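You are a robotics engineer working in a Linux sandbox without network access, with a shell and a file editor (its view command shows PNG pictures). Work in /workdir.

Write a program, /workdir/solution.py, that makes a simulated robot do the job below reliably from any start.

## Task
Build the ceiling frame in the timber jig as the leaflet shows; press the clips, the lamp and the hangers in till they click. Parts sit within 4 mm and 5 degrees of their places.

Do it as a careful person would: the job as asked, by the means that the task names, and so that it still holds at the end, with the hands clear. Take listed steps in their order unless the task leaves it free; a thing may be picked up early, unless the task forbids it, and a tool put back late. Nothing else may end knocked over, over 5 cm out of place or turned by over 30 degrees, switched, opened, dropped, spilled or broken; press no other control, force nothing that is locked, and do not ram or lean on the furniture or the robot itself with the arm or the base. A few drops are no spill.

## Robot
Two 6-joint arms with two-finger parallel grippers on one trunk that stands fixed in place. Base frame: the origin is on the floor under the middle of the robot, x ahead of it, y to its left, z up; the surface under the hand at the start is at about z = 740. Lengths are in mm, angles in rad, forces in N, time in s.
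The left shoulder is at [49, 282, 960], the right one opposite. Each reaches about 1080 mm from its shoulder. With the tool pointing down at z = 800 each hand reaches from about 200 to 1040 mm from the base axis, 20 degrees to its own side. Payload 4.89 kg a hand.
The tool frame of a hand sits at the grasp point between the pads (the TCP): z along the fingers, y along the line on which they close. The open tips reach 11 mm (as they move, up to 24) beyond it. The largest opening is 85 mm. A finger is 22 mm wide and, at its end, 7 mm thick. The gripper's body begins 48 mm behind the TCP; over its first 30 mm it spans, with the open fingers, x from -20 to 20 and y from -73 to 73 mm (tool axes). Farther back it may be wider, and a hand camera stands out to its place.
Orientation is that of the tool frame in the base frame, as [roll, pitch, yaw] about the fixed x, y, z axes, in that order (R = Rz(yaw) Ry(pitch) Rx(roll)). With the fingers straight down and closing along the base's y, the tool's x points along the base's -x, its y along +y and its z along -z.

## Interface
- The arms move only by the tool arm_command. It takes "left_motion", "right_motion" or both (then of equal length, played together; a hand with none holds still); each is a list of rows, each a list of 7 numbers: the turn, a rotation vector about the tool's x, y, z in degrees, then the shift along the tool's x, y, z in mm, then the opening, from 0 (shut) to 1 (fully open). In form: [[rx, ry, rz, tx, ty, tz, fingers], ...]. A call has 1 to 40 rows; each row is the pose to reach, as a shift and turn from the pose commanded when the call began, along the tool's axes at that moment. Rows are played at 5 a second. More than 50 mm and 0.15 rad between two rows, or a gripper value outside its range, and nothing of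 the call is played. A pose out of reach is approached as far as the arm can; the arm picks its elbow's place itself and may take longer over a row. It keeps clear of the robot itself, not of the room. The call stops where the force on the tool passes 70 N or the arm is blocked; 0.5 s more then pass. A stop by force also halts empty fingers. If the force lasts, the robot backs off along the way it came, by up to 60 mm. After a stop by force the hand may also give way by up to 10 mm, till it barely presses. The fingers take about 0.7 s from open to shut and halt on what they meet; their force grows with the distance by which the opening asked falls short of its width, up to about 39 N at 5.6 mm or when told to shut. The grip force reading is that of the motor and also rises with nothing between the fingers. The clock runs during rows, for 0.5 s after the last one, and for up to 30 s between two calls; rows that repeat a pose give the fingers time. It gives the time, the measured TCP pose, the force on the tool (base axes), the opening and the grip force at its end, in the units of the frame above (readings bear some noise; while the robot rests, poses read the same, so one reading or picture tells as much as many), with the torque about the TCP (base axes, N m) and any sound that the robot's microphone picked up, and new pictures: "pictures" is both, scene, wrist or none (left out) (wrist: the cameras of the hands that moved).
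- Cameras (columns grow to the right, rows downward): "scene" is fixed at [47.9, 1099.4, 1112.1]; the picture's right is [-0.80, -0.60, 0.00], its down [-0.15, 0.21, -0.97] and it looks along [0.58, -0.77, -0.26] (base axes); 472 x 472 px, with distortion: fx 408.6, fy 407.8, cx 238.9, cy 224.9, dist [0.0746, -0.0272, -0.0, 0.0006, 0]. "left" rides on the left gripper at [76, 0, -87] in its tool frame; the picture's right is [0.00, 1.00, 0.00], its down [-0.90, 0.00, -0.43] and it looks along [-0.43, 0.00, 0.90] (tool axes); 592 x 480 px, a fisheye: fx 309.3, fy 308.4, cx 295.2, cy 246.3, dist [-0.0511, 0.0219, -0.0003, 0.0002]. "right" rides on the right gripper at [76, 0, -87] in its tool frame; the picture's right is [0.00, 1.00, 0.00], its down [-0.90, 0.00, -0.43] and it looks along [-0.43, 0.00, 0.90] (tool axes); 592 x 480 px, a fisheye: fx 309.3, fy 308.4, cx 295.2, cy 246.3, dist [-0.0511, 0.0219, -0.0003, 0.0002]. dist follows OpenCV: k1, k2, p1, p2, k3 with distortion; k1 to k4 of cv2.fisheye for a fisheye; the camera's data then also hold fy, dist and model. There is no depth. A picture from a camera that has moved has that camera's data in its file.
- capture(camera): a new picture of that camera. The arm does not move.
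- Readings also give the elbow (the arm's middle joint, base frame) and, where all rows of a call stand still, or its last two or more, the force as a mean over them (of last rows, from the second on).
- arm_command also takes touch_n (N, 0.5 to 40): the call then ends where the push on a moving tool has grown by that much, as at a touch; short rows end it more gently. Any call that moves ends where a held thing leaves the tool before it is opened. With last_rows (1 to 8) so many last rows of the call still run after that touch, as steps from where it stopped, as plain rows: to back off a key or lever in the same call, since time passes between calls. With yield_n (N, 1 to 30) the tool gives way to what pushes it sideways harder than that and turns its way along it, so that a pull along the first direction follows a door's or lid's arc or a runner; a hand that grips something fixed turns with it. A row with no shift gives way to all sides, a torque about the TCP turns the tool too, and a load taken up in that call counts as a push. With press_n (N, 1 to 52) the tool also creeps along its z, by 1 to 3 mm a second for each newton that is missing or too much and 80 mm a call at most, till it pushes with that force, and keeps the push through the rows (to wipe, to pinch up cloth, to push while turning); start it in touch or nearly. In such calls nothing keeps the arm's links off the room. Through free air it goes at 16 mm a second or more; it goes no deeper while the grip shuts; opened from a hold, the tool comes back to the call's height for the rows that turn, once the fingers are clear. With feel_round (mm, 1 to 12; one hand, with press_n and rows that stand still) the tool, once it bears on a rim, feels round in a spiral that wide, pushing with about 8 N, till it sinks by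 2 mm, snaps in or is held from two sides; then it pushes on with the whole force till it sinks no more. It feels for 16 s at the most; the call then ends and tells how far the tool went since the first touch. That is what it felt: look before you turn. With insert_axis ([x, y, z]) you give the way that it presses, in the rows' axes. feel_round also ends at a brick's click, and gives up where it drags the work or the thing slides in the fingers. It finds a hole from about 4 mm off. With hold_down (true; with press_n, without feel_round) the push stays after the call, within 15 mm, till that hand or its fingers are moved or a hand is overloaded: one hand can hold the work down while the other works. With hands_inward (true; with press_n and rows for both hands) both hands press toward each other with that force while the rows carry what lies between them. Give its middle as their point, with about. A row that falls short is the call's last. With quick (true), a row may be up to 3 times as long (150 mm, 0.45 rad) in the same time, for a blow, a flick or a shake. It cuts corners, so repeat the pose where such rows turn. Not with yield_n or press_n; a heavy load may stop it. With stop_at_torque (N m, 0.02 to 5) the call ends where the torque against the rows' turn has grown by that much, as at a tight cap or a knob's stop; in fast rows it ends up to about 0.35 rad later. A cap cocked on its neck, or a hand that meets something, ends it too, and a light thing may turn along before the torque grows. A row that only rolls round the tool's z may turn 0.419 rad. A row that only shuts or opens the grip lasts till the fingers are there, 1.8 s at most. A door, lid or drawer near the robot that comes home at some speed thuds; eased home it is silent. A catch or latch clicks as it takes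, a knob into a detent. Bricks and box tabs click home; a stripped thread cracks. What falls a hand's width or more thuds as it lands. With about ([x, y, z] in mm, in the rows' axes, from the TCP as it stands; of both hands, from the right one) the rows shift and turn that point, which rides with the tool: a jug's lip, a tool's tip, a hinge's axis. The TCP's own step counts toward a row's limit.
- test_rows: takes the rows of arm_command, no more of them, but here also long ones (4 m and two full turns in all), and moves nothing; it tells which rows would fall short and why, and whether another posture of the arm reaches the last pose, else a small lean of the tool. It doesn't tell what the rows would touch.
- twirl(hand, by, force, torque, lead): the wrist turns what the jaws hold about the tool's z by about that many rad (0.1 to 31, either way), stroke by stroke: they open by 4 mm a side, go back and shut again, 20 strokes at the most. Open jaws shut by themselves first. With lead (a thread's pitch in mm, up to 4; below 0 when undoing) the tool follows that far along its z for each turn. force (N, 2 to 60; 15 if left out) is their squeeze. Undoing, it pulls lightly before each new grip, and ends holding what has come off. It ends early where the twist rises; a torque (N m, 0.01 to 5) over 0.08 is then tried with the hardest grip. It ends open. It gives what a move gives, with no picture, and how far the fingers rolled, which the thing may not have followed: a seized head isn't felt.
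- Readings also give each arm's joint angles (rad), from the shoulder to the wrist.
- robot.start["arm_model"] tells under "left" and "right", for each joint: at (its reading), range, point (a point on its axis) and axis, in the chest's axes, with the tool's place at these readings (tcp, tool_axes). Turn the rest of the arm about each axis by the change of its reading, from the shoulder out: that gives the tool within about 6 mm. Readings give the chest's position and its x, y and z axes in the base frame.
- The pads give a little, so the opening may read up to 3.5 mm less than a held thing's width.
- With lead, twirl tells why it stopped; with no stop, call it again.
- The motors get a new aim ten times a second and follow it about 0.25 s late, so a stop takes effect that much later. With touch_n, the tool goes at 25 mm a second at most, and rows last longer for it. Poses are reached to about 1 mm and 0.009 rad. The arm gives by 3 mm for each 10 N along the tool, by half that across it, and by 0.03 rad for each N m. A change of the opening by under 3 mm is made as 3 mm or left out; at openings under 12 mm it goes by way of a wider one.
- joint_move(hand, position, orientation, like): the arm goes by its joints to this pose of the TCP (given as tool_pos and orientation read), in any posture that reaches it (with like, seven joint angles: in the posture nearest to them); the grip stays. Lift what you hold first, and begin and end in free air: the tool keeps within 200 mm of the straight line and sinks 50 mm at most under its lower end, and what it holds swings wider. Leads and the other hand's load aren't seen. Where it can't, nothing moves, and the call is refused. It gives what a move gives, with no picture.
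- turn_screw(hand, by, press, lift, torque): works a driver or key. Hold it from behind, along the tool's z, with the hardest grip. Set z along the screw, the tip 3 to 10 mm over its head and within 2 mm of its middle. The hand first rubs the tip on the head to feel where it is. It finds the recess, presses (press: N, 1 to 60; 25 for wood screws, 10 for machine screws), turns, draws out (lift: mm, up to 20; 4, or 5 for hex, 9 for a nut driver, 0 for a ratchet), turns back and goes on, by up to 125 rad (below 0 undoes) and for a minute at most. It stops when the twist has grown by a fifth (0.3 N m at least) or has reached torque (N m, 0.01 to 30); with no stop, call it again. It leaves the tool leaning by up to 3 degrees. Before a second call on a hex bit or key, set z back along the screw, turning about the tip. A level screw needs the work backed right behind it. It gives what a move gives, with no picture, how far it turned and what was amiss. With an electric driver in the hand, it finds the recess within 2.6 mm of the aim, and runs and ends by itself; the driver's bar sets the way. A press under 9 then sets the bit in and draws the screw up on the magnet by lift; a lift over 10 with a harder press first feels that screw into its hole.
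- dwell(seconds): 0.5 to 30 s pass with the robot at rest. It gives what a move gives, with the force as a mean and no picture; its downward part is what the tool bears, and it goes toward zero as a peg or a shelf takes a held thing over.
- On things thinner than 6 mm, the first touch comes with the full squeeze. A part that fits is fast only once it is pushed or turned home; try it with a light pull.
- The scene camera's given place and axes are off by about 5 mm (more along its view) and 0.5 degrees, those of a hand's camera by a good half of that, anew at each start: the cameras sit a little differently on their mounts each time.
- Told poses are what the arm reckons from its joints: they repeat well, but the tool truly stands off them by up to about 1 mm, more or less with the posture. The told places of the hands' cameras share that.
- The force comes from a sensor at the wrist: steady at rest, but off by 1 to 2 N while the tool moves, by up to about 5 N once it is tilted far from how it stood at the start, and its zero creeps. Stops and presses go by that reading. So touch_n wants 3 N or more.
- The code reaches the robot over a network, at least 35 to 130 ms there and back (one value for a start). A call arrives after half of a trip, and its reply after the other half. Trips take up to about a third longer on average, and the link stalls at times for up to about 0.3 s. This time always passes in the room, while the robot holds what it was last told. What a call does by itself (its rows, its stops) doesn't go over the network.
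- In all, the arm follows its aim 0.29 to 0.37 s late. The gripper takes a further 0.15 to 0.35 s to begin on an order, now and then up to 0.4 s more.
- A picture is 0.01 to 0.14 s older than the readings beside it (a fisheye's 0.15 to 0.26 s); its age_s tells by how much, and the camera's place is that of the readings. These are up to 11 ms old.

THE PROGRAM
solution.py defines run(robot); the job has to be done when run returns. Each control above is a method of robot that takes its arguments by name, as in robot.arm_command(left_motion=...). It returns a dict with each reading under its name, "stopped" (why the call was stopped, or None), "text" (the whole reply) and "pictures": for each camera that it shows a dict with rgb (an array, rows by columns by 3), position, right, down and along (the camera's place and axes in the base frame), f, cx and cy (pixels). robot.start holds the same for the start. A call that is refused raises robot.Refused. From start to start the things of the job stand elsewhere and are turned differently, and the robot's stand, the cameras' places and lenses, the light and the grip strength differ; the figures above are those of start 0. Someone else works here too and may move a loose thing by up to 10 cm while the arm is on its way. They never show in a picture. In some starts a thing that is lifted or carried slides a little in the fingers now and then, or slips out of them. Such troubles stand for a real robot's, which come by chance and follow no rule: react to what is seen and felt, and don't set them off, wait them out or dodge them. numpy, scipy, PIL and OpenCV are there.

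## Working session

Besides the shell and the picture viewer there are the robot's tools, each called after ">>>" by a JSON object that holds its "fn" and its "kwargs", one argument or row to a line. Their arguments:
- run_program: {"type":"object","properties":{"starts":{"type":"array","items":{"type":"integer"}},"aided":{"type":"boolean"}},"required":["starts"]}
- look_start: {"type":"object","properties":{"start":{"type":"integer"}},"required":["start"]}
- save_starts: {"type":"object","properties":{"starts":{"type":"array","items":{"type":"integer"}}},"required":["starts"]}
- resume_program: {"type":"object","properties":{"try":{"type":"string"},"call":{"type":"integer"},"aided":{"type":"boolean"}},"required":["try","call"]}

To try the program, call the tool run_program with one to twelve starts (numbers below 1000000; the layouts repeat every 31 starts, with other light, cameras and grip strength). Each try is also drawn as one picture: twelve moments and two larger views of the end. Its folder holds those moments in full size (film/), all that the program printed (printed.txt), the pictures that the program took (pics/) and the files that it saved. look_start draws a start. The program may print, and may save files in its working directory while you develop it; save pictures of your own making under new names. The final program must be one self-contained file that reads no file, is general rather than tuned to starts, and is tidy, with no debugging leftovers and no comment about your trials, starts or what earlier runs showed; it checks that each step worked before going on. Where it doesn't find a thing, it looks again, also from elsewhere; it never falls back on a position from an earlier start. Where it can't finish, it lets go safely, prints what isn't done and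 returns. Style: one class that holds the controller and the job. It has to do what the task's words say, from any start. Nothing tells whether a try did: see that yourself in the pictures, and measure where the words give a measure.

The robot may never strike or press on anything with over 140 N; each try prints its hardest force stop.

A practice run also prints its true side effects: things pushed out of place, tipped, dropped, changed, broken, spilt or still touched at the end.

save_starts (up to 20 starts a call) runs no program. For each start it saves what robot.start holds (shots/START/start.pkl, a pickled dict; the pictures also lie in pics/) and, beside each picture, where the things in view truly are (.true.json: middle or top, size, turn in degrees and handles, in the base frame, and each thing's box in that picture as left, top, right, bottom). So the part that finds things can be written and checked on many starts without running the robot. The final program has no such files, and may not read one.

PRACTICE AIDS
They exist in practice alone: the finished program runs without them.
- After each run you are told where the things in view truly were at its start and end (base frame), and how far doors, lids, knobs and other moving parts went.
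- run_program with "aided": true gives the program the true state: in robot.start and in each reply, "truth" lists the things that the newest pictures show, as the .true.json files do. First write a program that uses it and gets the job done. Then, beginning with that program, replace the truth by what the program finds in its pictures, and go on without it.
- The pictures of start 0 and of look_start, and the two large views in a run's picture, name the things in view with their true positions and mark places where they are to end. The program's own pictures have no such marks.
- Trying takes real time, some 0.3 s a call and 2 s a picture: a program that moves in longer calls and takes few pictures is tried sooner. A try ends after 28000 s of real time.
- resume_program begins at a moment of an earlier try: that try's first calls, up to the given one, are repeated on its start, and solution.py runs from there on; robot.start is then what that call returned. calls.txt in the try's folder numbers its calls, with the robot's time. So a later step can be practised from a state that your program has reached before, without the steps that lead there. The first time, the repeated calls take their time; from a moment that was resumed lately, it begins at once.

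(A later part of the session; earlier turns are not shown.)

```bash
cd /workdir && ls && wc -l src/*.py && free -m && ls runs | tail -30
```

```text
__pycache__
b_arm_dev.py
base.py
cal0.pkl
crop.py
dims.pkl
dims.py
dims2.py
dv.py
dv2.py
e1.py
ed.py
exp.py
exp1.py
geo.py
held.py
hooks.py
lg.py
mem.py
mk.py
mont.py
o1
o2
old_geom.py
pics
runs
sh.py
shots
sm.py
solution.py
src
src_c5a
start0
summ.py
summ.txt
t1.py
t10.py
t11.py
t12.py
t13.py
t14.py
t15.py
t16.py
t17.py
t18.py
t19.py
t2.py
t20.py
t21.py
t22.py
t23.py
t24.py
t25.py
t26.py
t27.py
t28.py
t29.py
t3.py
t30.py
t31.py
t32.py
t33.py
t34.py
t35.py
t36.py
t37.py
t4.py
t40.py
t41.py
t42.py
t43.py
t44.py
t45.py
t46.py
t47.py
t48.py
t5.py
t50.py
t51.py
t6.py
t7.py
t8.py
t9.py
v
  127 src/a_geom.py
   51 src/b_arm.py
  178 src/c_parts.py
  583 src/d_vision.py
  223 src/e_plan.py
  389 src/f_job.py
 1551 total
               total        used        free      shared  buff/cache   available
Mem:            3984         359        3517          13         329        3625
Swap:              0           0           0
011_start0
011_start1
011_start2
011_start5
012_start3
012_start4
013_start10
013_start4
013_start6
013_start7
013_start8
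013_start9
014_start11
014_start13
014_start14
014_start15
014_start18
014_start20
015_start21
015_start22
015_start25
015_start28
015_start29
015_start30
015_start45
015_start46
015_start47
015_start50
015_start55
015_start58
```

```bash
cd /workdir && cat src/f_job.py
```

```text
# ---------------------------------------------------------------- the controller and the job

HIGH = 1060.0
SURVEYS = [{"left": [(520, 250, 0), (560, 560, 0), (790, 560, -75), (790, 230, 75)],
            "right": [(520, -380, 0), (560, -80, 0), (790, -100, -75), (790, -380, 75)]},
           {"left": [(650, 100, 60), (680, 400, -50), (650, 680, 40), (830, 400, 0)],
            "right": [(650, 50, -60), (680, -250, 50), (650, -550, -40), (830, -250, 0)]}]
PARKED = {"left": shift(400, 620, HIGH) @ DOWN, "right": shift(400, -620, HIGH) @ DOWN}
TRIES = [(0, 0), (0, 0), (2, 0), (-2, 0), (0, 2), (0, -2)]  # offsets from the seat, till a part goes home
HARDEST_PUSH = 32.0


class FrameBuilder:
    """Builds the ceiling frame. A step that goes wrong raises RuntimeError; the builder looks again and retries."""

    def __init__(self, robot):
        self.robot, self.reading = robot, robot.start
        self.cameras = {hand: Record(mount=np.zeros(6), cast=colour_cast(robot.start["pictures"][hand]["rgb"]))
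                        for hand in HANDS}
        self.jaws = dict.fromkeys(HANDS, FULL_OPENING)
        self.things, self.clicked = [], False
        self.jig = self.top = self.held = None

    # ------------------------------------------------------------ moving and looking

    def tool(self, hand):
        pose = shift(*self.reading[f"{hand}_tool_pos"])
        pose[:3, :3] = Rotation.from_euler("xyz", self.reading[f"{hand}_orientation"]).as_matrix()
        return pose

    def width(self, hand):
        return float(np.clip(self.reading[f"{hand}_grip_width"], 0, FULL_OPENING))

    def play(self, hand, poses, **options):
        """Move through tool poses. Returns why the arm stopped short, or None."""
        for first in range(0, len(poses), 38):
            steps = [as_nudge(inverse(self.tool(hand)) @ pose) for pose in poses[first:first + 38]]
            rows = [[*map(float, step[[3, 4, 5, 0, 1, 2]]), self.jaws[hand] / FULL_OPENING] for step in steps]
            try:
                self.reading = self.robot.arm_command(**{f"{hand}_motion": rows}, **options)
            except self.robot.Refused as refusal:
                raise RuntimeError(f"the move was refused: {refusal}") from refusal
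            self.clicked |= any(sound in str(self.reading.get("heard")) for sound in ("snap", "click"))
            if self.held and self.held.hand == hand:
                part = self.held.part
                part.pose = self.tool(hand) @ self.held.offset
                if self.width(hand) < max(self.held.grasp.width - 8, 2) or "left the tool" in str(self.reading["stopped"]):
                    self.held, part.pose = None, raised(part.pose, TABLE - centre(part)[2])
                    raise RuntimeError("the part slipped out of the fingers")
            if self.reading["stopped"]:
                return self.reading["stopped"]
        return None

    def line(self, hand, goal, stride=30.0, **options):
        return self.play(hand, between(hand, self.tool(hand), goal, stride), **options)

    def rise(self, hand, height, stride=30.0, **options):
        return self.line(hand, raised(self.tool(hand), height), stride, **options)

    def grip(self, hand, opening):
        self.jaws[hand] = min(opening, FULL_OPENING)
        self.play(hand, [self.tool(hand)])

    def others(self, part):
        return [thing for thing in self.things if thing is not part]

    def built(self):
        return [thing for thing in self.things if thing is self.jig or thing.place is not None]

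    def travel(self, hand, goal):
        """Go to a pose by a free way, with the other hand out of the way, and come to rest there."""
        if goal is not PARKED[hand]:
            self.park(HANDS[hand == "left"])
        balls, things = hand_balls(round(max(self.jaws[hand], self.width(hand)))), self.things
        if self.held and self.held.hand == hand:
            load = apply(self.held.offset, self.held.part.kind.bulk.points)
            balls, things = np.vstack([balls, np.c_[load, np.zeros(len(load))]]), self.others(self.held.part)
        poses = route(hand, self.tool(hand), goal, balls, things, 30.0 if self.held else 45.0)
        if poses is None:
            raise RuntimeError("no free way")
        stopped = self.play(hand, poses + [goal] * 2)
        if stopped or apart(self.tool(hand), goal)[0] > 8:
            raise RuntimeError(stopped or "the arm fell short")

    def park(self, hand):
        if apart(self.tool(hand), PARKED[hand])[0] > 20:
            self.travel(hand, PARKED[hand])

    def look(self, hand):
        picture = self.robot.capture(camera=hand)["pictures"][hand]
        return make_view(picture, self.cameras[hand], self.tool(hand), self.width(hand))

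    def look_round(self, spot, hands):
        """Pictures of a spot from near by and from several sides."""
        views = []
        for hand, yaw in itertools.product(hands, (-70, 0, 70)):
            poses = lookouts(hand, spot, yaw, self.things)
            if len(poses) and len(views) < 3:
                self.jaws[hand] = FULL_OPENING
                with contextlib.suppress(RuntimeError):
                    self.travel(hand, poses[0])
                    views.append(self.look(hand))
                    anchor(views[-1], self.built(), self.things)
        return views

    # ------------------------------------------------------------ finding the things

    def missing(self, sort):
        return sort.count - sum(thing.kind is sort for thing in self.things)

    def spot_things(self, views, fixed, least):
        """Add to the fixed things those that these pictures show lying on the table."""
        plan = plan_view(views, (250, -800), (1500, 1000), fixed)
        self.top, self.things = self.top if fixed else table_top(plan), list(fixed)
        for usual in (True, False):
            for sort in filter(self.missing, SORTS):
                rests = sort.rests[:1] if usual else sort.rests
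                self.things += find(sort, self.missing(sort), rests, plan, self.top, views, self.things, least)

    def survey(self):
        """Look over the whole table, if need be from a second set of places, and find all that is not yet built."""
        views, fixed = [], self.built()
        for stations in SURVEYS:
            for hand in HANDS:
                self.jaws[hand] = FULL_OPENING
                for x, y, yaw in stations[hand]:
                    with contextlib.suppress(RuntimeError):
                        self.travel(hand, shift(x, y, HIGH) @ turn("z", yaw) @ DOWN)
                        views.append(self.look(hand))
            if not fixed:
                fingers = [sight_fingers(camera, views) for camera in self.cameras.values()]
                for least in (0.35, 0.5):
                    self.spot_things(views, fixed, least)
                    calibrate([thing for thing in self.things if thing.kind not in (LEAFLET, LAMP)], views, fingers)
            else:
                self.spot_things(views, fixed, 0.5)
            if not any(map(self.missing, SORTS)):
                break
        if self.missing(JIG) or self.missing(LEAFLET):
            raise RuntimeError("the jig or the leaflet is not to be seen")
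        self.jig = self.things[0]
        for sort in filter(self.missing, SORTS):
            clues = [surprises(view, self.things, self.top) for view in views]
            for spot in hot_spots(sort, clues, centre(self.jig), 680, 3):
                part = Record(kind=sort, pose=shift(*spot - sort.middle), place=None)
                if self.missing(sort) and self.relocate(part, HANDS[::1 if spot[1] > 0 else -1]):
                    self.things.append(part)

    def relocate(self, part, hands):
        """Find a part again that may have been moved or may have fallen. Returns whether it was found."""
        spot, others = np.r_[centre(part)[:2], TABLE + 30], self.others(part)
        views = self.look_round(spot, hands)
        if len(views) < 2:
            return False
        plan = plan_view(views, spot[:2] - 240, spot[:2] + 240, others)
        results = [Record(**vars(agreement([found], views, others)), pose=found.pose)
                   for found in find(part.kind, 1, part.kind.rests, plan, self.top, views, others)]
        if not results or results[0].edges < 0.8:
            askew = find_askew(part, views, others, self.top)
            self.note("askew", askew and (apply(askew.pose, part.kind.middle), askew.pose[2, :3], askew.edges, askew.score), [r.edges for r in results])
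            if askew and askew.edges > 0.5 and merit(askew) > max([0.45] + [merit(flat) + 0.05 for flat in results]):
                results = [askew]
        if results:
            part.pose = results[0].pose
        return bool(results)

    def jig_in_view(self, view):
        """The jig's pose as this picture shows it, with all that is seated in it."""
        error = displacement(view, self.built(), [self.held.part] if self.held else [])
        return self.jig.pose if error is None else error @ self.jig.pose

    # ------------------------------------------------------------ handling a part

    def take(self, plan):
        """Look at a part from close by, grip it and lift it."""
        hand, part, grasp = plan.hand, plan.part, plan.grasp
        self.jaws[hand] = access(hand, part.pose @ grasp.pose, grasp.width, self.others(part))[1]
        self.travel(hand, backed(part.pose @ grasp.pose, HOVER))
        spread = level_spread(part.kind, 13) if rests_on_table(part) else (5, 5, 3, 2, 2, 3)
        seen = fit([part], [self.look(hand)], self.things, spread)
        if seen.edges < 0.45 or seen.score < 0.45:
            raise RuntimeError("the part is not where it was")
        tool = part.pose @ grasp.pose
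        cost, self.jaws[hand] = access(hand, tool, grasp.width, self.others(part))
        if np.isinf(cost):
            raise RuntimeError("no room for the fingers")
        self.line(hand, backed(tool, HOVER - 10))
        if self.line(hand, tool, 10.0, touch_n=6) and apart(self.tool(hand), tool)[0] > 4:
            raise RuntimeError("the fingers met something")
        self.grip(hand, 0)
        if abs(self.width(hand) - grasp.width) > min(4, 0.7 * grasp.width):
            raise RuntimeError("the grasp missed")
        squared = nudge(as_nudge(inverse(self.tool(hand)) @ tool) * (1, 0, 1, 0, 1, 0))
        self.held = Record(part=part, hand=hand, offset=squared @ inverse(grasp.pose), grasp=grasp)
        if not rests_on_table(part) and self.rise(hand, 30, 5.0, touch_n=12):
            self.held = None
            raise RuntimeError("the part is caught")
        if self.rise(hand, 50):
            raise RuntimeError("the lift was stopped")
        self.fit_in_hand(hand, self.look(hand))

    def fit_in_hand(self, hand, view):
        """See how the part lies in the fingers now."""
        part, tool = self.held.part, self.tool(hand)
        if self.held.grasp.firm:
            part.pose = fit_held(part, view, tool @ shift(z=tip_reach(self.width(hand)) - BITE)).pose
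            self.held.offset = inverse(tool) @ part.pose

    def hover(self, hand, pose, height):
        """Bring the held part over a pose, allowing for any slide in the fingers. Returns a picture from there."""
        for _ in range(3):
            self.travel(hand, raised(pose @ inverse(self.held.offset), height))
            view = self.look(hand)
            self.fit_in_hand(hand, view)
            distance, angle = apart(self.held.part.pose, raised(pose, height))
            if distance < 8 and angle < 4:
                break
        opening = min(round(self.width(hand) + 8), FULL_OPENING)
        if clearance(hand, pose @ inverse(self.held.offset), hand_balls(opening), self.others(self.held.part))[0] < 0:
            raise RuntimeError("no room for the hand with this hold")
        return view

    def let_go(self, hand):
        self.held = None
        self.grip(hand, max(self.jaws[hand], self.width(hand) + 10))
        self.line(hand, backed(self.tool(hand), HOVER))

    def lay_down(self, hand, pose):
        """Carry the held part to a pose on the table, lower it till it is borne, and let go."""
        part = self.held.part
        self.hover(hand, pose, 40)
        tool = pose @ inverse(self.held.offset)
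        self.line(hand, raised(tool, 18))
        self.line(hand, raised(tool, -20), 4.0, touch_n=4)
        part.pose = pose
        self.let_go(hand)

    def free_hand(self, hand):
        """Set down what the hand holds, on a free spot if it can, else right below; open it and draw it clear."""
        for pose in resting_places(self.held, self.others(self.held.part), self.top)[:3] if self.held else []:
            with contextlib.suppress(RuntimeError):
                if self.held:
                    return self.lay_down(hand, pose)
        with contextlib.suppress(RuntimeError):
            if self.held:
                self.rise(hand, TABLE + 30 - self.tool(hand)[2, 3], 5.0, touch_n=4)
        with contextlib.suppress(RuntimeError):
            self.let_go(hand)

    def press(self, hand, tool):
        """Push the held part down till it clicks or the push is as hard as it may be, then ease off."""
        idle, aim = self.reading[f"{hand}_ft_force"][2], self.tool(hand)[2, 3]
        for depth in (aim - tool[2, 3] + 9, 4, 4, 4, 4, 4):
            self.rise(hand, -depth, 2.0)
            aim -= depth
            hard = self.reading[f"{hand}_ft_force"][2] - idle > HARDEST_PUSH
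            if self.clicked or hard or self.tool(hand)[2, 3] < tool[2, 3] - 6:
                break
        self.rise(hand, self.tool(hand)[2, 3] - aim, 4.0)

    def lower(self, hand, tool, step):
        """Lower the held part into its seat and press it home. If that fails, draw it out. Returns whether it sits."""
        self.clicked = False
        self.line(hand, raised(tool, step.entry + 14), 10.0)
        self.line(hand, raised(tool, step.entry + 3), 5.0, touch_n=6)
        for force in (6, 13):
            self.line(hand, raised(tool, -5), 3.0, touch_n=force)
            height = self.tool(hand)[2, 3] - tool[2, 3]
            self.note("touch", (self.tool(hand) - tool)[:3, 3])
            if height < 2.5 and not step.presses:
                return True
            if height < 6 and step.presses:
                for aside in step.presses:
                    if aside and not self.clicked:
                        self.line(hand, shift(*aside * self.jig.pose[:3, 0]) @ raised(tool, height + 2), 1.5)
                    if not self.clicked:
                        self.press(hand, tool)
                break
        for _ in range(3 if step.presses else 0):  # little by little, as the part may yet snap in
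            if not self.clicked:
                self.rise(hand, 3, 1.5)
        if not self.clicked:
            self.line(hand, raised(tool, step.entry + 12), 5.0)
        return self.clicked

    def insert(self, plan, step):
        """Put the held part into its seat, let go and see that it sits."""
        hand, part = plan.hand, plan.part
        place = inverse(self.jig.pose) @ plan.end
        for offset in TRIES:
            jig = self.jig_in_view(self.hover(hand, plan.end, step.entry + 24))
            distance, angle = apart(inverse(self.held.offset), plan.grasp.pose)
            if distance > 16 or angle > 14:
                raise RuntimeError("the part has slid too far in the fingers")
            if self.lower(hand, jig @ shift(*offset) @ place @ inverse(self.held.offset), step):
                break
        else:
            raise RuntimeError("the part does not go home")
        self.let_go(hand)
        self.play(hand, [self.tool(hand)] * 2)
        view = self.look(hand)
        jig = self.jig_in_view(view)
        part.pose = jig @ place
        seen = fit([part], [view], self.things, (5, 5, 0, 0, 0, 4))
        self.note("seated", as_nudge(inverse(jig @ place) @ part.pose), seen.edges)
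        part.pose = self.jig.pose @ (place if step.presses else inverse(jig) @ part.pose)
        if step.presses:
            part.place = place
        elif seen.edges < 0.6 or not self.settle(part, step):
            raise RuntimeError("the part does not sit in its place")

    def note(self, *words):
        pass

    # ------------------------------------------------------------ the job

    def open_places(self, step):
        taken = [thing.place[:3, 3] for thing in self.built() if thing.kind is step.kind]
        return [place for place in step.places if not any(np.allclose(place[:3, 3], spot, atol=1) for spot in taken)]

    def settle(self, part, step):
        """Count a part that needs no pressing as built if it lies in one of its places."""
        for place in [] if step.presses else self.open_places(step):
            if max(misfit(part.kind, part.pose, self.jig.pose @ place)) < 3:
                part.place = place
        return part.place is not None

    def choose(self, step, barred):
        """Which part to take next and how: straight to a seat if possible, else to a spot for a new grasp."""
        parts = [thing for thing in self.things if thing.kind is step.kind and thing.place is None]
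        parts = [part for part in parts if not rests_on_table(part)] or parts
        takings = [picks(part, part.pose, self.others(part), barred) for part in parts]
        seats = [self.jig.pose @ place @ step.kind.twins for place in self.open_places(step)]
        plans = [transfer(part, taking, ends, self.others(part), True)
                 for part, taking in zip(parts, takings) for ends in seats]
        if not any(plan and plan.cost < 14 for plan in plans):
            plans += [relay(part, taking, seats[0], self.others(part), self.top) for part, taking in zip(parts, takings)]
        return min(filter(None, plans), key=lambda plan: plan.cost + 4 * (not plan.direct), default=None)

    def carry_out(self, step):
        """Seat all parts of one step."""
        failed = []
        for _ in range(10 + 3 * len(step.places)):
            if not self.open_places(step):
                return
            plan = self.choose(step, [key for key in failed if failed.count(key) > 1])
            if plan is None:
                if None in failed:
                    break
                failed = [None]
                self.survey()
                continue
            try:
                self.take(plan)
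                if plan.direct:
                    self.insert(plan, step)
                    failed = []
                else:
                    self.lay_down(plan.hand, plan.end)
            except RuntimeError as trouble:
                print(f"{step.kind.name}: {trouble}; looking again")
                failed.append(plan.key)
                self.free_hand(plan.hand)
                if not self.relocate(plan.part, HANDS[::1 if plan.hand == "left" else -1]):
                    self.survey()
                for part in [thing for thing in self.things if thing.kind is step.kind and thing.place is None]:
                    self.settle(part, step)
        if self.open_places(step):
            raise RuntimeError(f"a {step.kind.name} could not be seated")

    def build(self):
        try:
            for hand in HANDS:
                self.rise(hand, HIGH - self.tool(hand)[2, 3])
            self.survey()
            for step in STEPS:
                self.carry_out(step)
        except RuntimeError as trouble:
            print(f"Stopped: {trouble}. Not done:",
                  ", ".join(step.kind.name for step in STEPS for _ in self.open_places(step)))
        for hand in HANDS:
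            with contextlib.suppress(RuntimeError):
                self.park(hand)


def run(robot):
    FrameBuilder(robot).build()
```

```bash
cd /workdir && cat src/a_geom.py src/b_arm.py src/c_parts.py
```

```text
import contextlib
import functools
import itertools
from types import SimpleNamespace as Record

import cv2
import numpy as np
from scipy import ndimage
from scipy.spatial import ConvexHull, cKDTree
from scipy.spatial.transform import Rotation

UP = np.array([0.0, 0.0, 1.0])


# ---------------------------------------------------------------- poses (4 x 4 matrices, mm and degrees)

def shift(x=0.0, y=0.0, z=0.0):
    pose = np.eye(4)
    pose[:3, 3] = x, y, z
    return pose


def turn(axis, degrees):
    pose = np.eye(4)
    i, j = {"x": (1, 2), "y": (2, 0), "z": (0, 1)}[axis]
    c, s = np.cos(np.radians(degrees)), np.sin(np.radians(degrees))
    pose[i, i], pose[i, j], pose[j, i], pose[j, j] = c, -s, s, c
    return pose


def nudge(vector):
    """The pose of a shift and a rotation vector, given as six numbers."""
    pose = shift(*vector[:3])
    pose[:3, :3] = Rotation.from_rotvec(np.array(vector[3:], float), degrees=True).as_matrix()
    return pose


def as_nudge(pose):
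    return np.r_[pose[:3, 3], Rotation.from_matrix(pose[:3, :3]).as_rotvec(degrees=True)]


def inverse(pose):
    result = np.eye(4)
    result[:3, :3] = pose[:3, :3].T
    result[:3, 3] = -pose[:3, 3] @ pose[:3, :3]
    return result


def apply(pose, points):
    return np.asarray(points, float) @ pose[:3, :3].T + pose[:3, 3]


def unit(vectors):
    return vectors / (np.linalg.norm(vectors, axis=-1, keepdims=True) + 1e-12)


def apart(a, b):
    """Distance and angle between two poses."""
    step = as_nudge(inverse(a) @ b)
    return np.linalg.norm(step[:3]), np.linalg.norm(step[3:])


# ---------------------------------------------------------------- shapes made of convex pieces

def box(xs, ys, zs):
    return np.array(list(itertools.product(xs, ys, zs)), float)


def prism(axis, span, outline):
    """A convex outline drawn out along x, y or z."""
    return np.array([np.insert(np.array(p, float), "xyz".index(axis), s) for p in outline for s in span])


def barrel(rings, sides=20):
    """A body of revolution about z through (radius, height) rings."""
    angles = np.arange(sides) * 2 * np.pi / sides
    return np.array([(r * np.cos(a), r * np.sin(a), z) for r, z in rings for a in angles])


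def hoop(inner, outer, zs, sides=20):
    """The convex segments of a ring about z."""
    angles = np.arange(sides + 1) * 2 * np.pi / sides
    return [np.array([(r * np.cos(a), r * np.sin(a), z) for r in (inner, outer) for a in angles[k:k + 2] for z in zs])
            for k in range(sides)]


def mirrored(corners, axes):
    signs = itertools.product(*[(1, -1) if a in axes else (1,) for a in "xyz"])
    return [corners * s for s in signs]


def shape(spacing=4.0, **pieces):
    """Face planes and edge samples of convex pieces, which are listed under their colours."""
    planes, colours, firsts, edges, corners = [], [], [], [], []
    for colour, solids in pieces.items():
        for solid in solids:
            hull = ConvexHull(solid)
            faces = np.unique(hull.equations.round(6) + 0.0, axis=0)
            firsts.append(len(planes))
            planes.extend(faces)
            colours.extend([colour] * len(faces))
            corners.append(solid)
            on_face = np.abs(solid @ faces[:, :3].T + faces[:, 3]) < 1e-3
            for i, j in np.argwhere(np.triu(on_face.T.astype(int) @ on_face, 1) >= 2):
                a, b = solid[on_face[:, i] & on_face[:, j]][[0, -1]]
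                length = np.linalg.norm(b - a)
                if length > 2.5:
                    count = int(np.ceil(length / spacing))
                    edges.extend(np.r_[a + (b - a) * (k + 0.5) / count, (b - a) / length, faces[i, :3], faces[j, :3]]
                                 for k in range(count))
    edges = np.array(edges)
    return Record(planes=np.array(planes), colours=np.array(colours), firsts=np.array(firsts), pieces=corners,
                  owners=np.searchsorted(firsts, range(len(planes)), "right") - 1, corners=np.vstack(corners),
                  points=edges[:, :3], along=edges[:, 3:6], sides=(edges[:, 6:9], edges[:, 9:]))


def cast(body, origins, rays):
    """How far each ray runs till it meets the shape (inf if never), and the face that it meets."""
    normals = body.planes[:, :3].astype(np.float32)
    slope = rays.astype(np.float32) @ normals.T
    slope[slope == 0] = 1e-9
    reach = -(np.float32(origins) @ normals.T + np.float32(body.planes[:, 3])) / slope
    entries = np.where(slope < 0, reach, -np.inf)
    enter = np.maximum.reduceat(entries, body.firsts, axis=1)
    leave = np.minimum.reduceat(np.where(slope > 0, reach, np.inf), body.firsts, axis=1)
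    depths = np.where((enter < leave) & (enter > 0), enter, np.inf)
    return depths.min(axis=1), np.where(body.owners == depths.argmin(axis=1)[:, None], entries, -np.inf).argmax(axis=1)


# ---------------------------------------------------------------- the arms

HANDS = ("left", "right")
DOWN = turn("y", 180)
MIRROR = np.diag([1.0, -1.0, 1.0, 1.0])
SHOULDER = np.array([60.0, 420.0, 960.0])
UPPER_ARM, FOREARM, SIDE_STEP, WRIST, TOOL = 425.0, 392.0, 134.0, 100.0, 242.0
JOINT_LOW = np.array([-2.9, -1.55, 0.16, -1.08, 0.35, -2.95])
JOINT_HIGH = np.array([2.9, 1.9, 2.55, 4.7, 2.8, 2.95])
FULL_OPENING = 85.0


def posture(hand, poses):
    """Joint angles, whether they are allowed, and the arm's skeleton for tool poses. The right arm mirrors the left."""
    poses = np.reshape(poses, (-1, 4, 4))
    if hand == "right":
        poses = MIRROR @ poses @ MIRROR
    tool_x, tool_z = poses[:, :3, 0], poses[:, :3, 2]
    wrist = poses[:, :3, 3] - TOOL * tool_z - SHOULDER
    heading = np.arctan2(wrist[:, 1], wrist[:, 0]) + np.arcsin(np.minimum(SIDE_STEP / np.hypot(*wrist[:, :2].T), 1))
    ahead = np.stack([np.cos(heading), np.sin(heading), 0 * heading], axis=1)
    aside = np.cross(UP, ahead)
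    pitch = np.arctan2(-(tool_z * ahead).sum(1), -tool_z[:, 2])
    link = np.cos(pitch)[:, None] * ahead - np.sin(pitch)[:, None] * UP
    knuckle = wrist - WRIST * link
    out, up = (knuckle * ahead).sum(1), knuckle[:, 2]
    bend = np.arccos(np.clip((out ** 2 + up ** 2 - UPPER_ARM ** 2 - FOREARM ** 2) / (2 * UPPER_ARM * FOREARM), -1, 1))
    lean = np.arctan2(out, up) - np.arctan2(FOREARM * np.sin(bend), UPPER_ARM + FOREARM * np.cos(bend))
    swing = np.arccos(np.clip(-(tool_z * aside).sum(1), -1, 1))
    roll = np.arctan2((tool_x * np.cross(tool_z, link)).sum(1), -(tool_x * link).sum(1))
    joints = np.stack([-heading, lean, bend, lean + bend - pitch, swing, roll], axis=1)
    elbow = UPPER_ARM * (np.sin(lean)[:, None] * ahead + np.cos(lean)[:, None] * UP)
    forearm_end = knuckle + 127 * aside
    skeleton = [wrist, (wrist + knuckle) / 2, knuckle, knuckle + 63 * aside, forearm_end]
    skeleton += [forearm_end + (elbow - forearm_end) * s for s in np.linspace(1 / 6, 1, 6)]
    skeleton = (np.stack(skeleton, axis=1) + SHOULDER) * (1, 1 if hand == "left" else -1, 1)
    return joints, ((joints > JOINT_LOW) & (joints < JOINT_HIGH)).all(axis=1), skeleton


def tool_axes(hand, joints):
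    """The tool's orientation at these joint angles."""
    heading, lean, bend, wrist, swing, roll = np.degrees(joints)
    pose = (turn("z", -heading) @ turn("y", lean + bend - wrist) @ turn("x", swing - 90) @ DOWN @ turn("z", -roll))
    return pose if hand == "left" else MIRROR @ pose @ MIRROR


def tip_reach(opening):
    """How far the fingertips stand beyond the TCP."""
    return np.sqrt(57.5 ** 2 - (opening / 2 - 5.7) ** 2) - 33.0


# ---------------------------------------------------------------- the gripper and the things of the job

TABLE = 740.0
LENS = np.array([76.0, 0.0, -87.0])  # the hand's camera in the tool frame
BITE = 9.0  # a grasp's point lies this far behind the fingertips
AS_BUILT, UPSIDE_DOWN, ON_SIDE, ON_END = np.eye(4), turn("x", 180), turn("x", 90), turn("y", 90)


def gripper_pieces(opening):
    half, tip = opening / 2, tip_reach(opening)
    finger = [box((-11, 11), (half, half + 7.5), (tip - 37.5, tip)),
              prism("x", (-13.5, 13.5), [(half + 7, tip - 12), (half + 11, tip - 14), (half + 31, tip - 49),
                                         (half + 28, tip - 57), (half + 2, tip - 50), (half + 2, tip - 38)]),
              prism("x", (-19.5, 19.5), [(half + 1, tip - 42), (half + 9, tip - 38), (half + 14, tip - 46),
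                                         (20, -83), (6, -77)]),
              prism("x", (-19.5, 19.5), [(half + 32, tip - 51), (half + 17, tip - 51), (25, -95), (71, -95)])]
    return [piece for part in finger for piece in mirrored(part, "y")] + [box((-20, 20), (-30, 30), (-130, -55))]


@functools.cache
def hand_balls(opening):
    """Centres and radii of balls that cover the hand with its camera."""
    pieces = gripper_pieces(opening)
    points = np.vstack([shape(7, black=pieces[:4]).points, shape(16, black=pieces[4:]).points, *pieces])
    points = np.vstack([points, np.unique((points * (0, 1, 1)).round(1), axis=0)])
    wrist = [(0, 0, z, 43) for z in range(-112, -243, -26)]
    return np.vstack([np.c_[points, np.zeros(len(points))], wrist, [(-48, 0, -110, 26), (48, 0, -115, 24)],
                      [(82, y, -99, 23) for y in (-12, 12)]])


def distances(sort, points):
    """A lower bound of the distance from points in its frame to the bulk of a thing; negative inside."""
    planes = np.float32(sort.bulk.planes)
    heights = np.float32(points) @ planes[:, :3].T + planes[:, 3]
    return np.maximum.reduceat(heights, sort.bulk.firsts, axis=-1).min(axis=-1)


def kind(name, body, bulk, rests, count=1, yaws=(0, 360), berth=0.0, twins=2, doubt=0):
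    """A sort of thing. Rests: the ways in which it can lie, the usual one first. Berth: room that is left round it.

    Twins: how many turns about z leave it the same. Doubt: how far a first guess may be off along its length.
    """
    middle = (body.corners.min(axis=0) + body.corners.max(axis=0)) / 2
    rests = [rest @ shift(*-middle) for rest in rests]
    return Record(name=name, body=body, bulk=shape(10, black=bulk), middle=middle, count=count, berth=berth,
                  doubt=doubt, grasps=[],
                  rests=[shift(z=TABLE - apply(rest, body.corners)[:, 2].min()) @ rest for rest in rests],
                  twins=np.array([turn("z", 360 * k / twins) for k in range(twins)]), yaws=np.arange(*yaws, 7.5),
                  radius=np.linalg.norm(body.corners - middle, axis=1).max())


def add_grasps(sort, width, headings, points, firm=True, leans=(0,), bite=BITE):
    """Grasps at points (x, y, z, cost) that close along y turned by each heading, from all round that line.

    Only a firm grasp serves to seat the part. The others, which may lean against its faces, fetch it from afar.
    """
    for point, heading, lean, tilt in itertools.product(points, headings, leans, range(0, 360, 15)):
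        hand = hand_balls(round(width + 2 + abs(lean) / 2))
        pose = (shift(*point[:3]) @ turn("z", heading) @ turn("x", lean) @ turn("y", tilt) @ DOWN
                @ shift(z=bite - tip_reach(width)))
        if (distances(sort, apply(pose, hand[:, :3])) - hand[:, 3]).min() > 0.4 and (lean == 0 or pose[2, 2] < -0.6):
            sort.grasps.append(Record(pose=pose, width=width, cost=point[3], firm=firm))


@functools.cache
def gripper_kind(opening):
    pieces = gripper_pieces(opening)
    return kind("gripper", shape(50, black=pieces), pieces, [])


def fingertips_kind():
    """The outline that the fully open fingertips show to the hand's camera."""
    near = [(11, y, z) for y, z in ((43.1, -27.3), (48.4, -27.3), (43, 5), (47.9, 5))]
    far = [(-11, y, z) for y, z in ((42.1, -27.3), (48.4, -27.3), (42.3, 10.6), (47.9, 10.6))]
    pieces = mirrored(np.array(near + far) + (0.25, 0, 0), "y")
    return kind("fingertips", shape(1.5, black=pieces), pieces, [])


def jig_kind():
    wood = [box((-136.3, 136.3), (-156.5, 156.5), (0, 11.7))]
    for across, along, middle, end, top in (("x", "y", 70, 141, 25), ("y", "x", 75, 121, 52)):
        def wall(face, back):
            return [(face, 11.7), (face, top - 6), (face + np.sign(back - face) * 3, top), (back, top), (back, 11.7)]
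        wood += mirrored(prism(across, (middle - 41, middle + 41), wall(end, end + 12)), "xy")
        for side in (1, -1):
            wood += mirrored(prism(along, (end - 17, end), wall(middle + side * 31, middle + side * 41)), "xy")
    return kind("jig", shape(5, wood=wood), wood, [AS_BUILT], yaws=(-90, 90))


def leaflet_kind():
    body = shape(12, paper=[prism("x", (-210, 210), [(-96, 0), (-93, 0), (30, 264), (27, 265)])],
                 unseen=[box((-210, 210), (-93, 96), (0, 2)), prism("x", (-120, 120), [(-91, 2), (96, 2), (30, 260)])])
    return kind("leaflet", body, [body.corners], [AS_BUILT], yaws=(-135, -44), berth=8.0, doubt=242)


def channel_kind(name, half, paint):
    def length(*xs):
        return ([box(xs, (-29.6, 29.6), (0, 0.6))] + mirrored(box(xs, (29, 29.6), (0.6, 26.4)), "y")
                + mirrored(box(xs, (24, 29.6), (26.4, 27)), "y"))
    ends = length(-half, paint - half) + length(half - paint, half) if paint else []
    sort = kind(name, shape(4.5, steel=length(paint - half, half - paint), blue=ends),
                [box((-half, half), (-30, 30), (0, 27))], [AS_BUILT, UPSIDE_DOWN, ON_SIDE], 2, doubt=22)
    add_grasps(sort, 60, (0, 180), [(x, 0, z, (x / 50) ** 2 + (z - 14) / 8)
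                                    for x in (-70, -40, -20, 0, 20, 40, 70) for z in (14, 18)])
    add_grasps(sort, 61, (0, 180), [(x, 0, 22, 4 + (x / 50) ** 2) for x in (-70, -35, 0, 35, 70)], False, (-12, 12))
    for grasp in sort.grasps:  # a hold is better if an end, or the paint's edge, shows in the hand's camera
        x, _, z = (apply(inverse(grasp.pose), [(half - paint, 0, 0), (paint - half, 0, 0)]) - LENS).T
        grasp.cost += 0 if (np.abs(np.degrees(np.arctan2(x, z)) + 19) < 35).any() else 4
    return sort


def clip_kind():
    leg = prism("x", (32, 32.7), [(side * y, z) for side in (1, -1) for y, z in ((23, 11.1), (23, 5.3), (18.6, 0))])
    body = shape(3, yellow=[box((-32.7, 32.7), (-27, 27), (39, 39.7))] + mirrored(leg, "x")
                 + mirrored(box((32, 32.7), (-27, 27), (11.1, 39)), "x"))
    sort = kind("cross clip", body, [box((-33.1, 33.1), (-27, 27), (0, 40))],
                [AS_BUILT, UPSIDE_DOWN, ON_SIDE, ON_END], 4)
    add_grasps(sort, 66.2, (90, 270), [(0, 0, 27, 0), (0, 0, 31, 0.4), (0, 15, 27, 2.5), (0, -15, 27, 2.5)])
    add_grasps(sort, 54, (0, 180), [(x, 0, 32, 9) for x in (-26, 0, 26)])
    add_grasps(sort, 67, (90, 270), [(0, 0, 25, 4)], False, (-14, 14))
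    return sort


def bracket_kind():
    body = shape(3, white=[box((-40, 40), (-50, 50), (10, 11.2))] + hoop(23.4, 27.8, (11.2, 25.6), 24)
                 + mirrored(box((-36, 36), (47.5, 49.5), (0, 10)), "y"))
    sort = kind("lamp bracket", body, [box((-40, 40), (-50, 50), (0, 12)), barrel([(28, 12), (28, 26)], 12)],
                [AS_BUILT, UPSIDE_DOWN])
    add_grasps(sort, 54, range(15, 360, 30), [(0, 0, 23.5, 0), (0, 0, 27.5, 1)])
    return sort


def lamp_kind():
    can = [(19.4, 0), (22.8, 3.3), (22.8, 35.6)]
    flange, fins = [(26.9, 35.6), (26.9, 39.8)], [(21.5, 39.8), (21.5, 69.6)]
    body = shape(3, steel=[barrel(can, 24)], black=[barrel(flange, 24), barrel(fins, 24)],
                 unseen=[barrel([(12, 69.5), (12, 70)], 24)])
    sort = kind("spot lamp", body, [barrel(rings, 12) for rings in (can[::2], flange, fins)],
                [turn("y", 83), turn("y", 99), AS_BUILT, UPSIDE_DOWN], twins=24)
    add_grasps(sort, 44, range(0, 360, 30), [(0, 0, 56, 0)])
    for grasp in sort.grasps:  # the hand's camera tells little about a lamp that it sees end on
        grasp.cost += 4 if unit(apply(grasp.pose, LENS) - (0, 0, 70))[2] > 0.8 else 0
    return sort


def hanger_kind():
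    foot = prism("x", (-16, 16), [(side * y, z) for side in (1, -1) for y, z in ((19.2, 0), (23, 7.2), (23, 14))])
    plate = box((-16, 16), (-28, 28), (14, 16))
    cage = mirrored(box((-16, 16), (14.6, 16), (16, 50)), "y") + [box((-16, 16), (-16, 16), (50, 52))]
    ring = apply(shift(z=110.6) @ turn("x", 90), barrel([(9.4, -1.3), (9.4, 1.3)], 14))
    body = shape(3, black=[foot], green=[box((-15, 15), (-14.6, 14.6), (16, 50))],
                 unseen=[plate, barrel([(2.7, 52), (2.7, 101.5)], 14), ring] + cage)
    bulk = [np.vstack([foot, plate]), box((-16, 16), (-16, 16), (16, 52)), barrel([(3, 52), (3, 102)], 12),
            box((-10, 10), (-2, 2), (101, 121))]
    sort = kind("ceiling hanger", body, bulk, [ON_END, AS_BUILT, turn("x", 104), turn("x", 72)], 2)
    add_grasps(sort, 32, (0, 180), [(0, 0, 35, 0), (4, 0, 35, 0.2), (-4, 0, 35, 0.2), (4, 0, 42, 1), (-4, 0, 42, 1)])
    add_grasps(sort, 30, (90, 270), [(0, 0, 35, 0.5), (0, 0, 42, 1)])
    add_grasps(sort, 6, range(0, 360, 15), [(0, 0, 72, 3), (0, 0, 86, 4)], firm=False, bite=5.0)
    return sort


JIG, LEAFLET, CLIP, BRACKET = jig_kind(), leaflet_kind(), clip_kind(), bracket_kind()
LONG, BLUE = channel_kind("long channel", 140.5, 0), channel_kind("blue-ended channel", 120.5, 20.3)
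LAMP, HANGER, FINGERTIPS = lamp_kind(), hanger_kind(), fingertips_kind()
SORTS = (JIG, LEAFLET, BLUE, LONG, CLIP, BRACKET, HANGER, LAMP)  # the most distinct first
ACROSS = turn("z", 90)

# The leaflet's steps: each part's places in the jig, how far it sinks in, and the shifts along the jig's x at which
# to press it till it clicks.
STEPS = [Record(kind=LONG, places=[shift(x, 0, 12) @ ACROSS for x in (70, -70)], entry=14, presses=[]),
         Record(kind=BLUE, places=[shift(0, y, 39) for y in (75, -75)], entry=14, presses=[]),
         Record(kind=CLIP, places=[shift(x, y, 27.8) @ ACROSS for x in (70, -70) for y in (75, -75)],
                entry=39, presses=[0]),
         Record(kind=BRACKET, places=[shift(z=29.8) @ ACROSS], entry=39, presses=[]),
         Record(kind=LAMP, places=[shift(z=20)], entry=48, presses=[0]),
         Record(kind=HANGER, places=[shift(0, y, 52.3) for y in (75, -75)], entry=16, presses=[0, 2.5, -2.5, -5, 5])]
```

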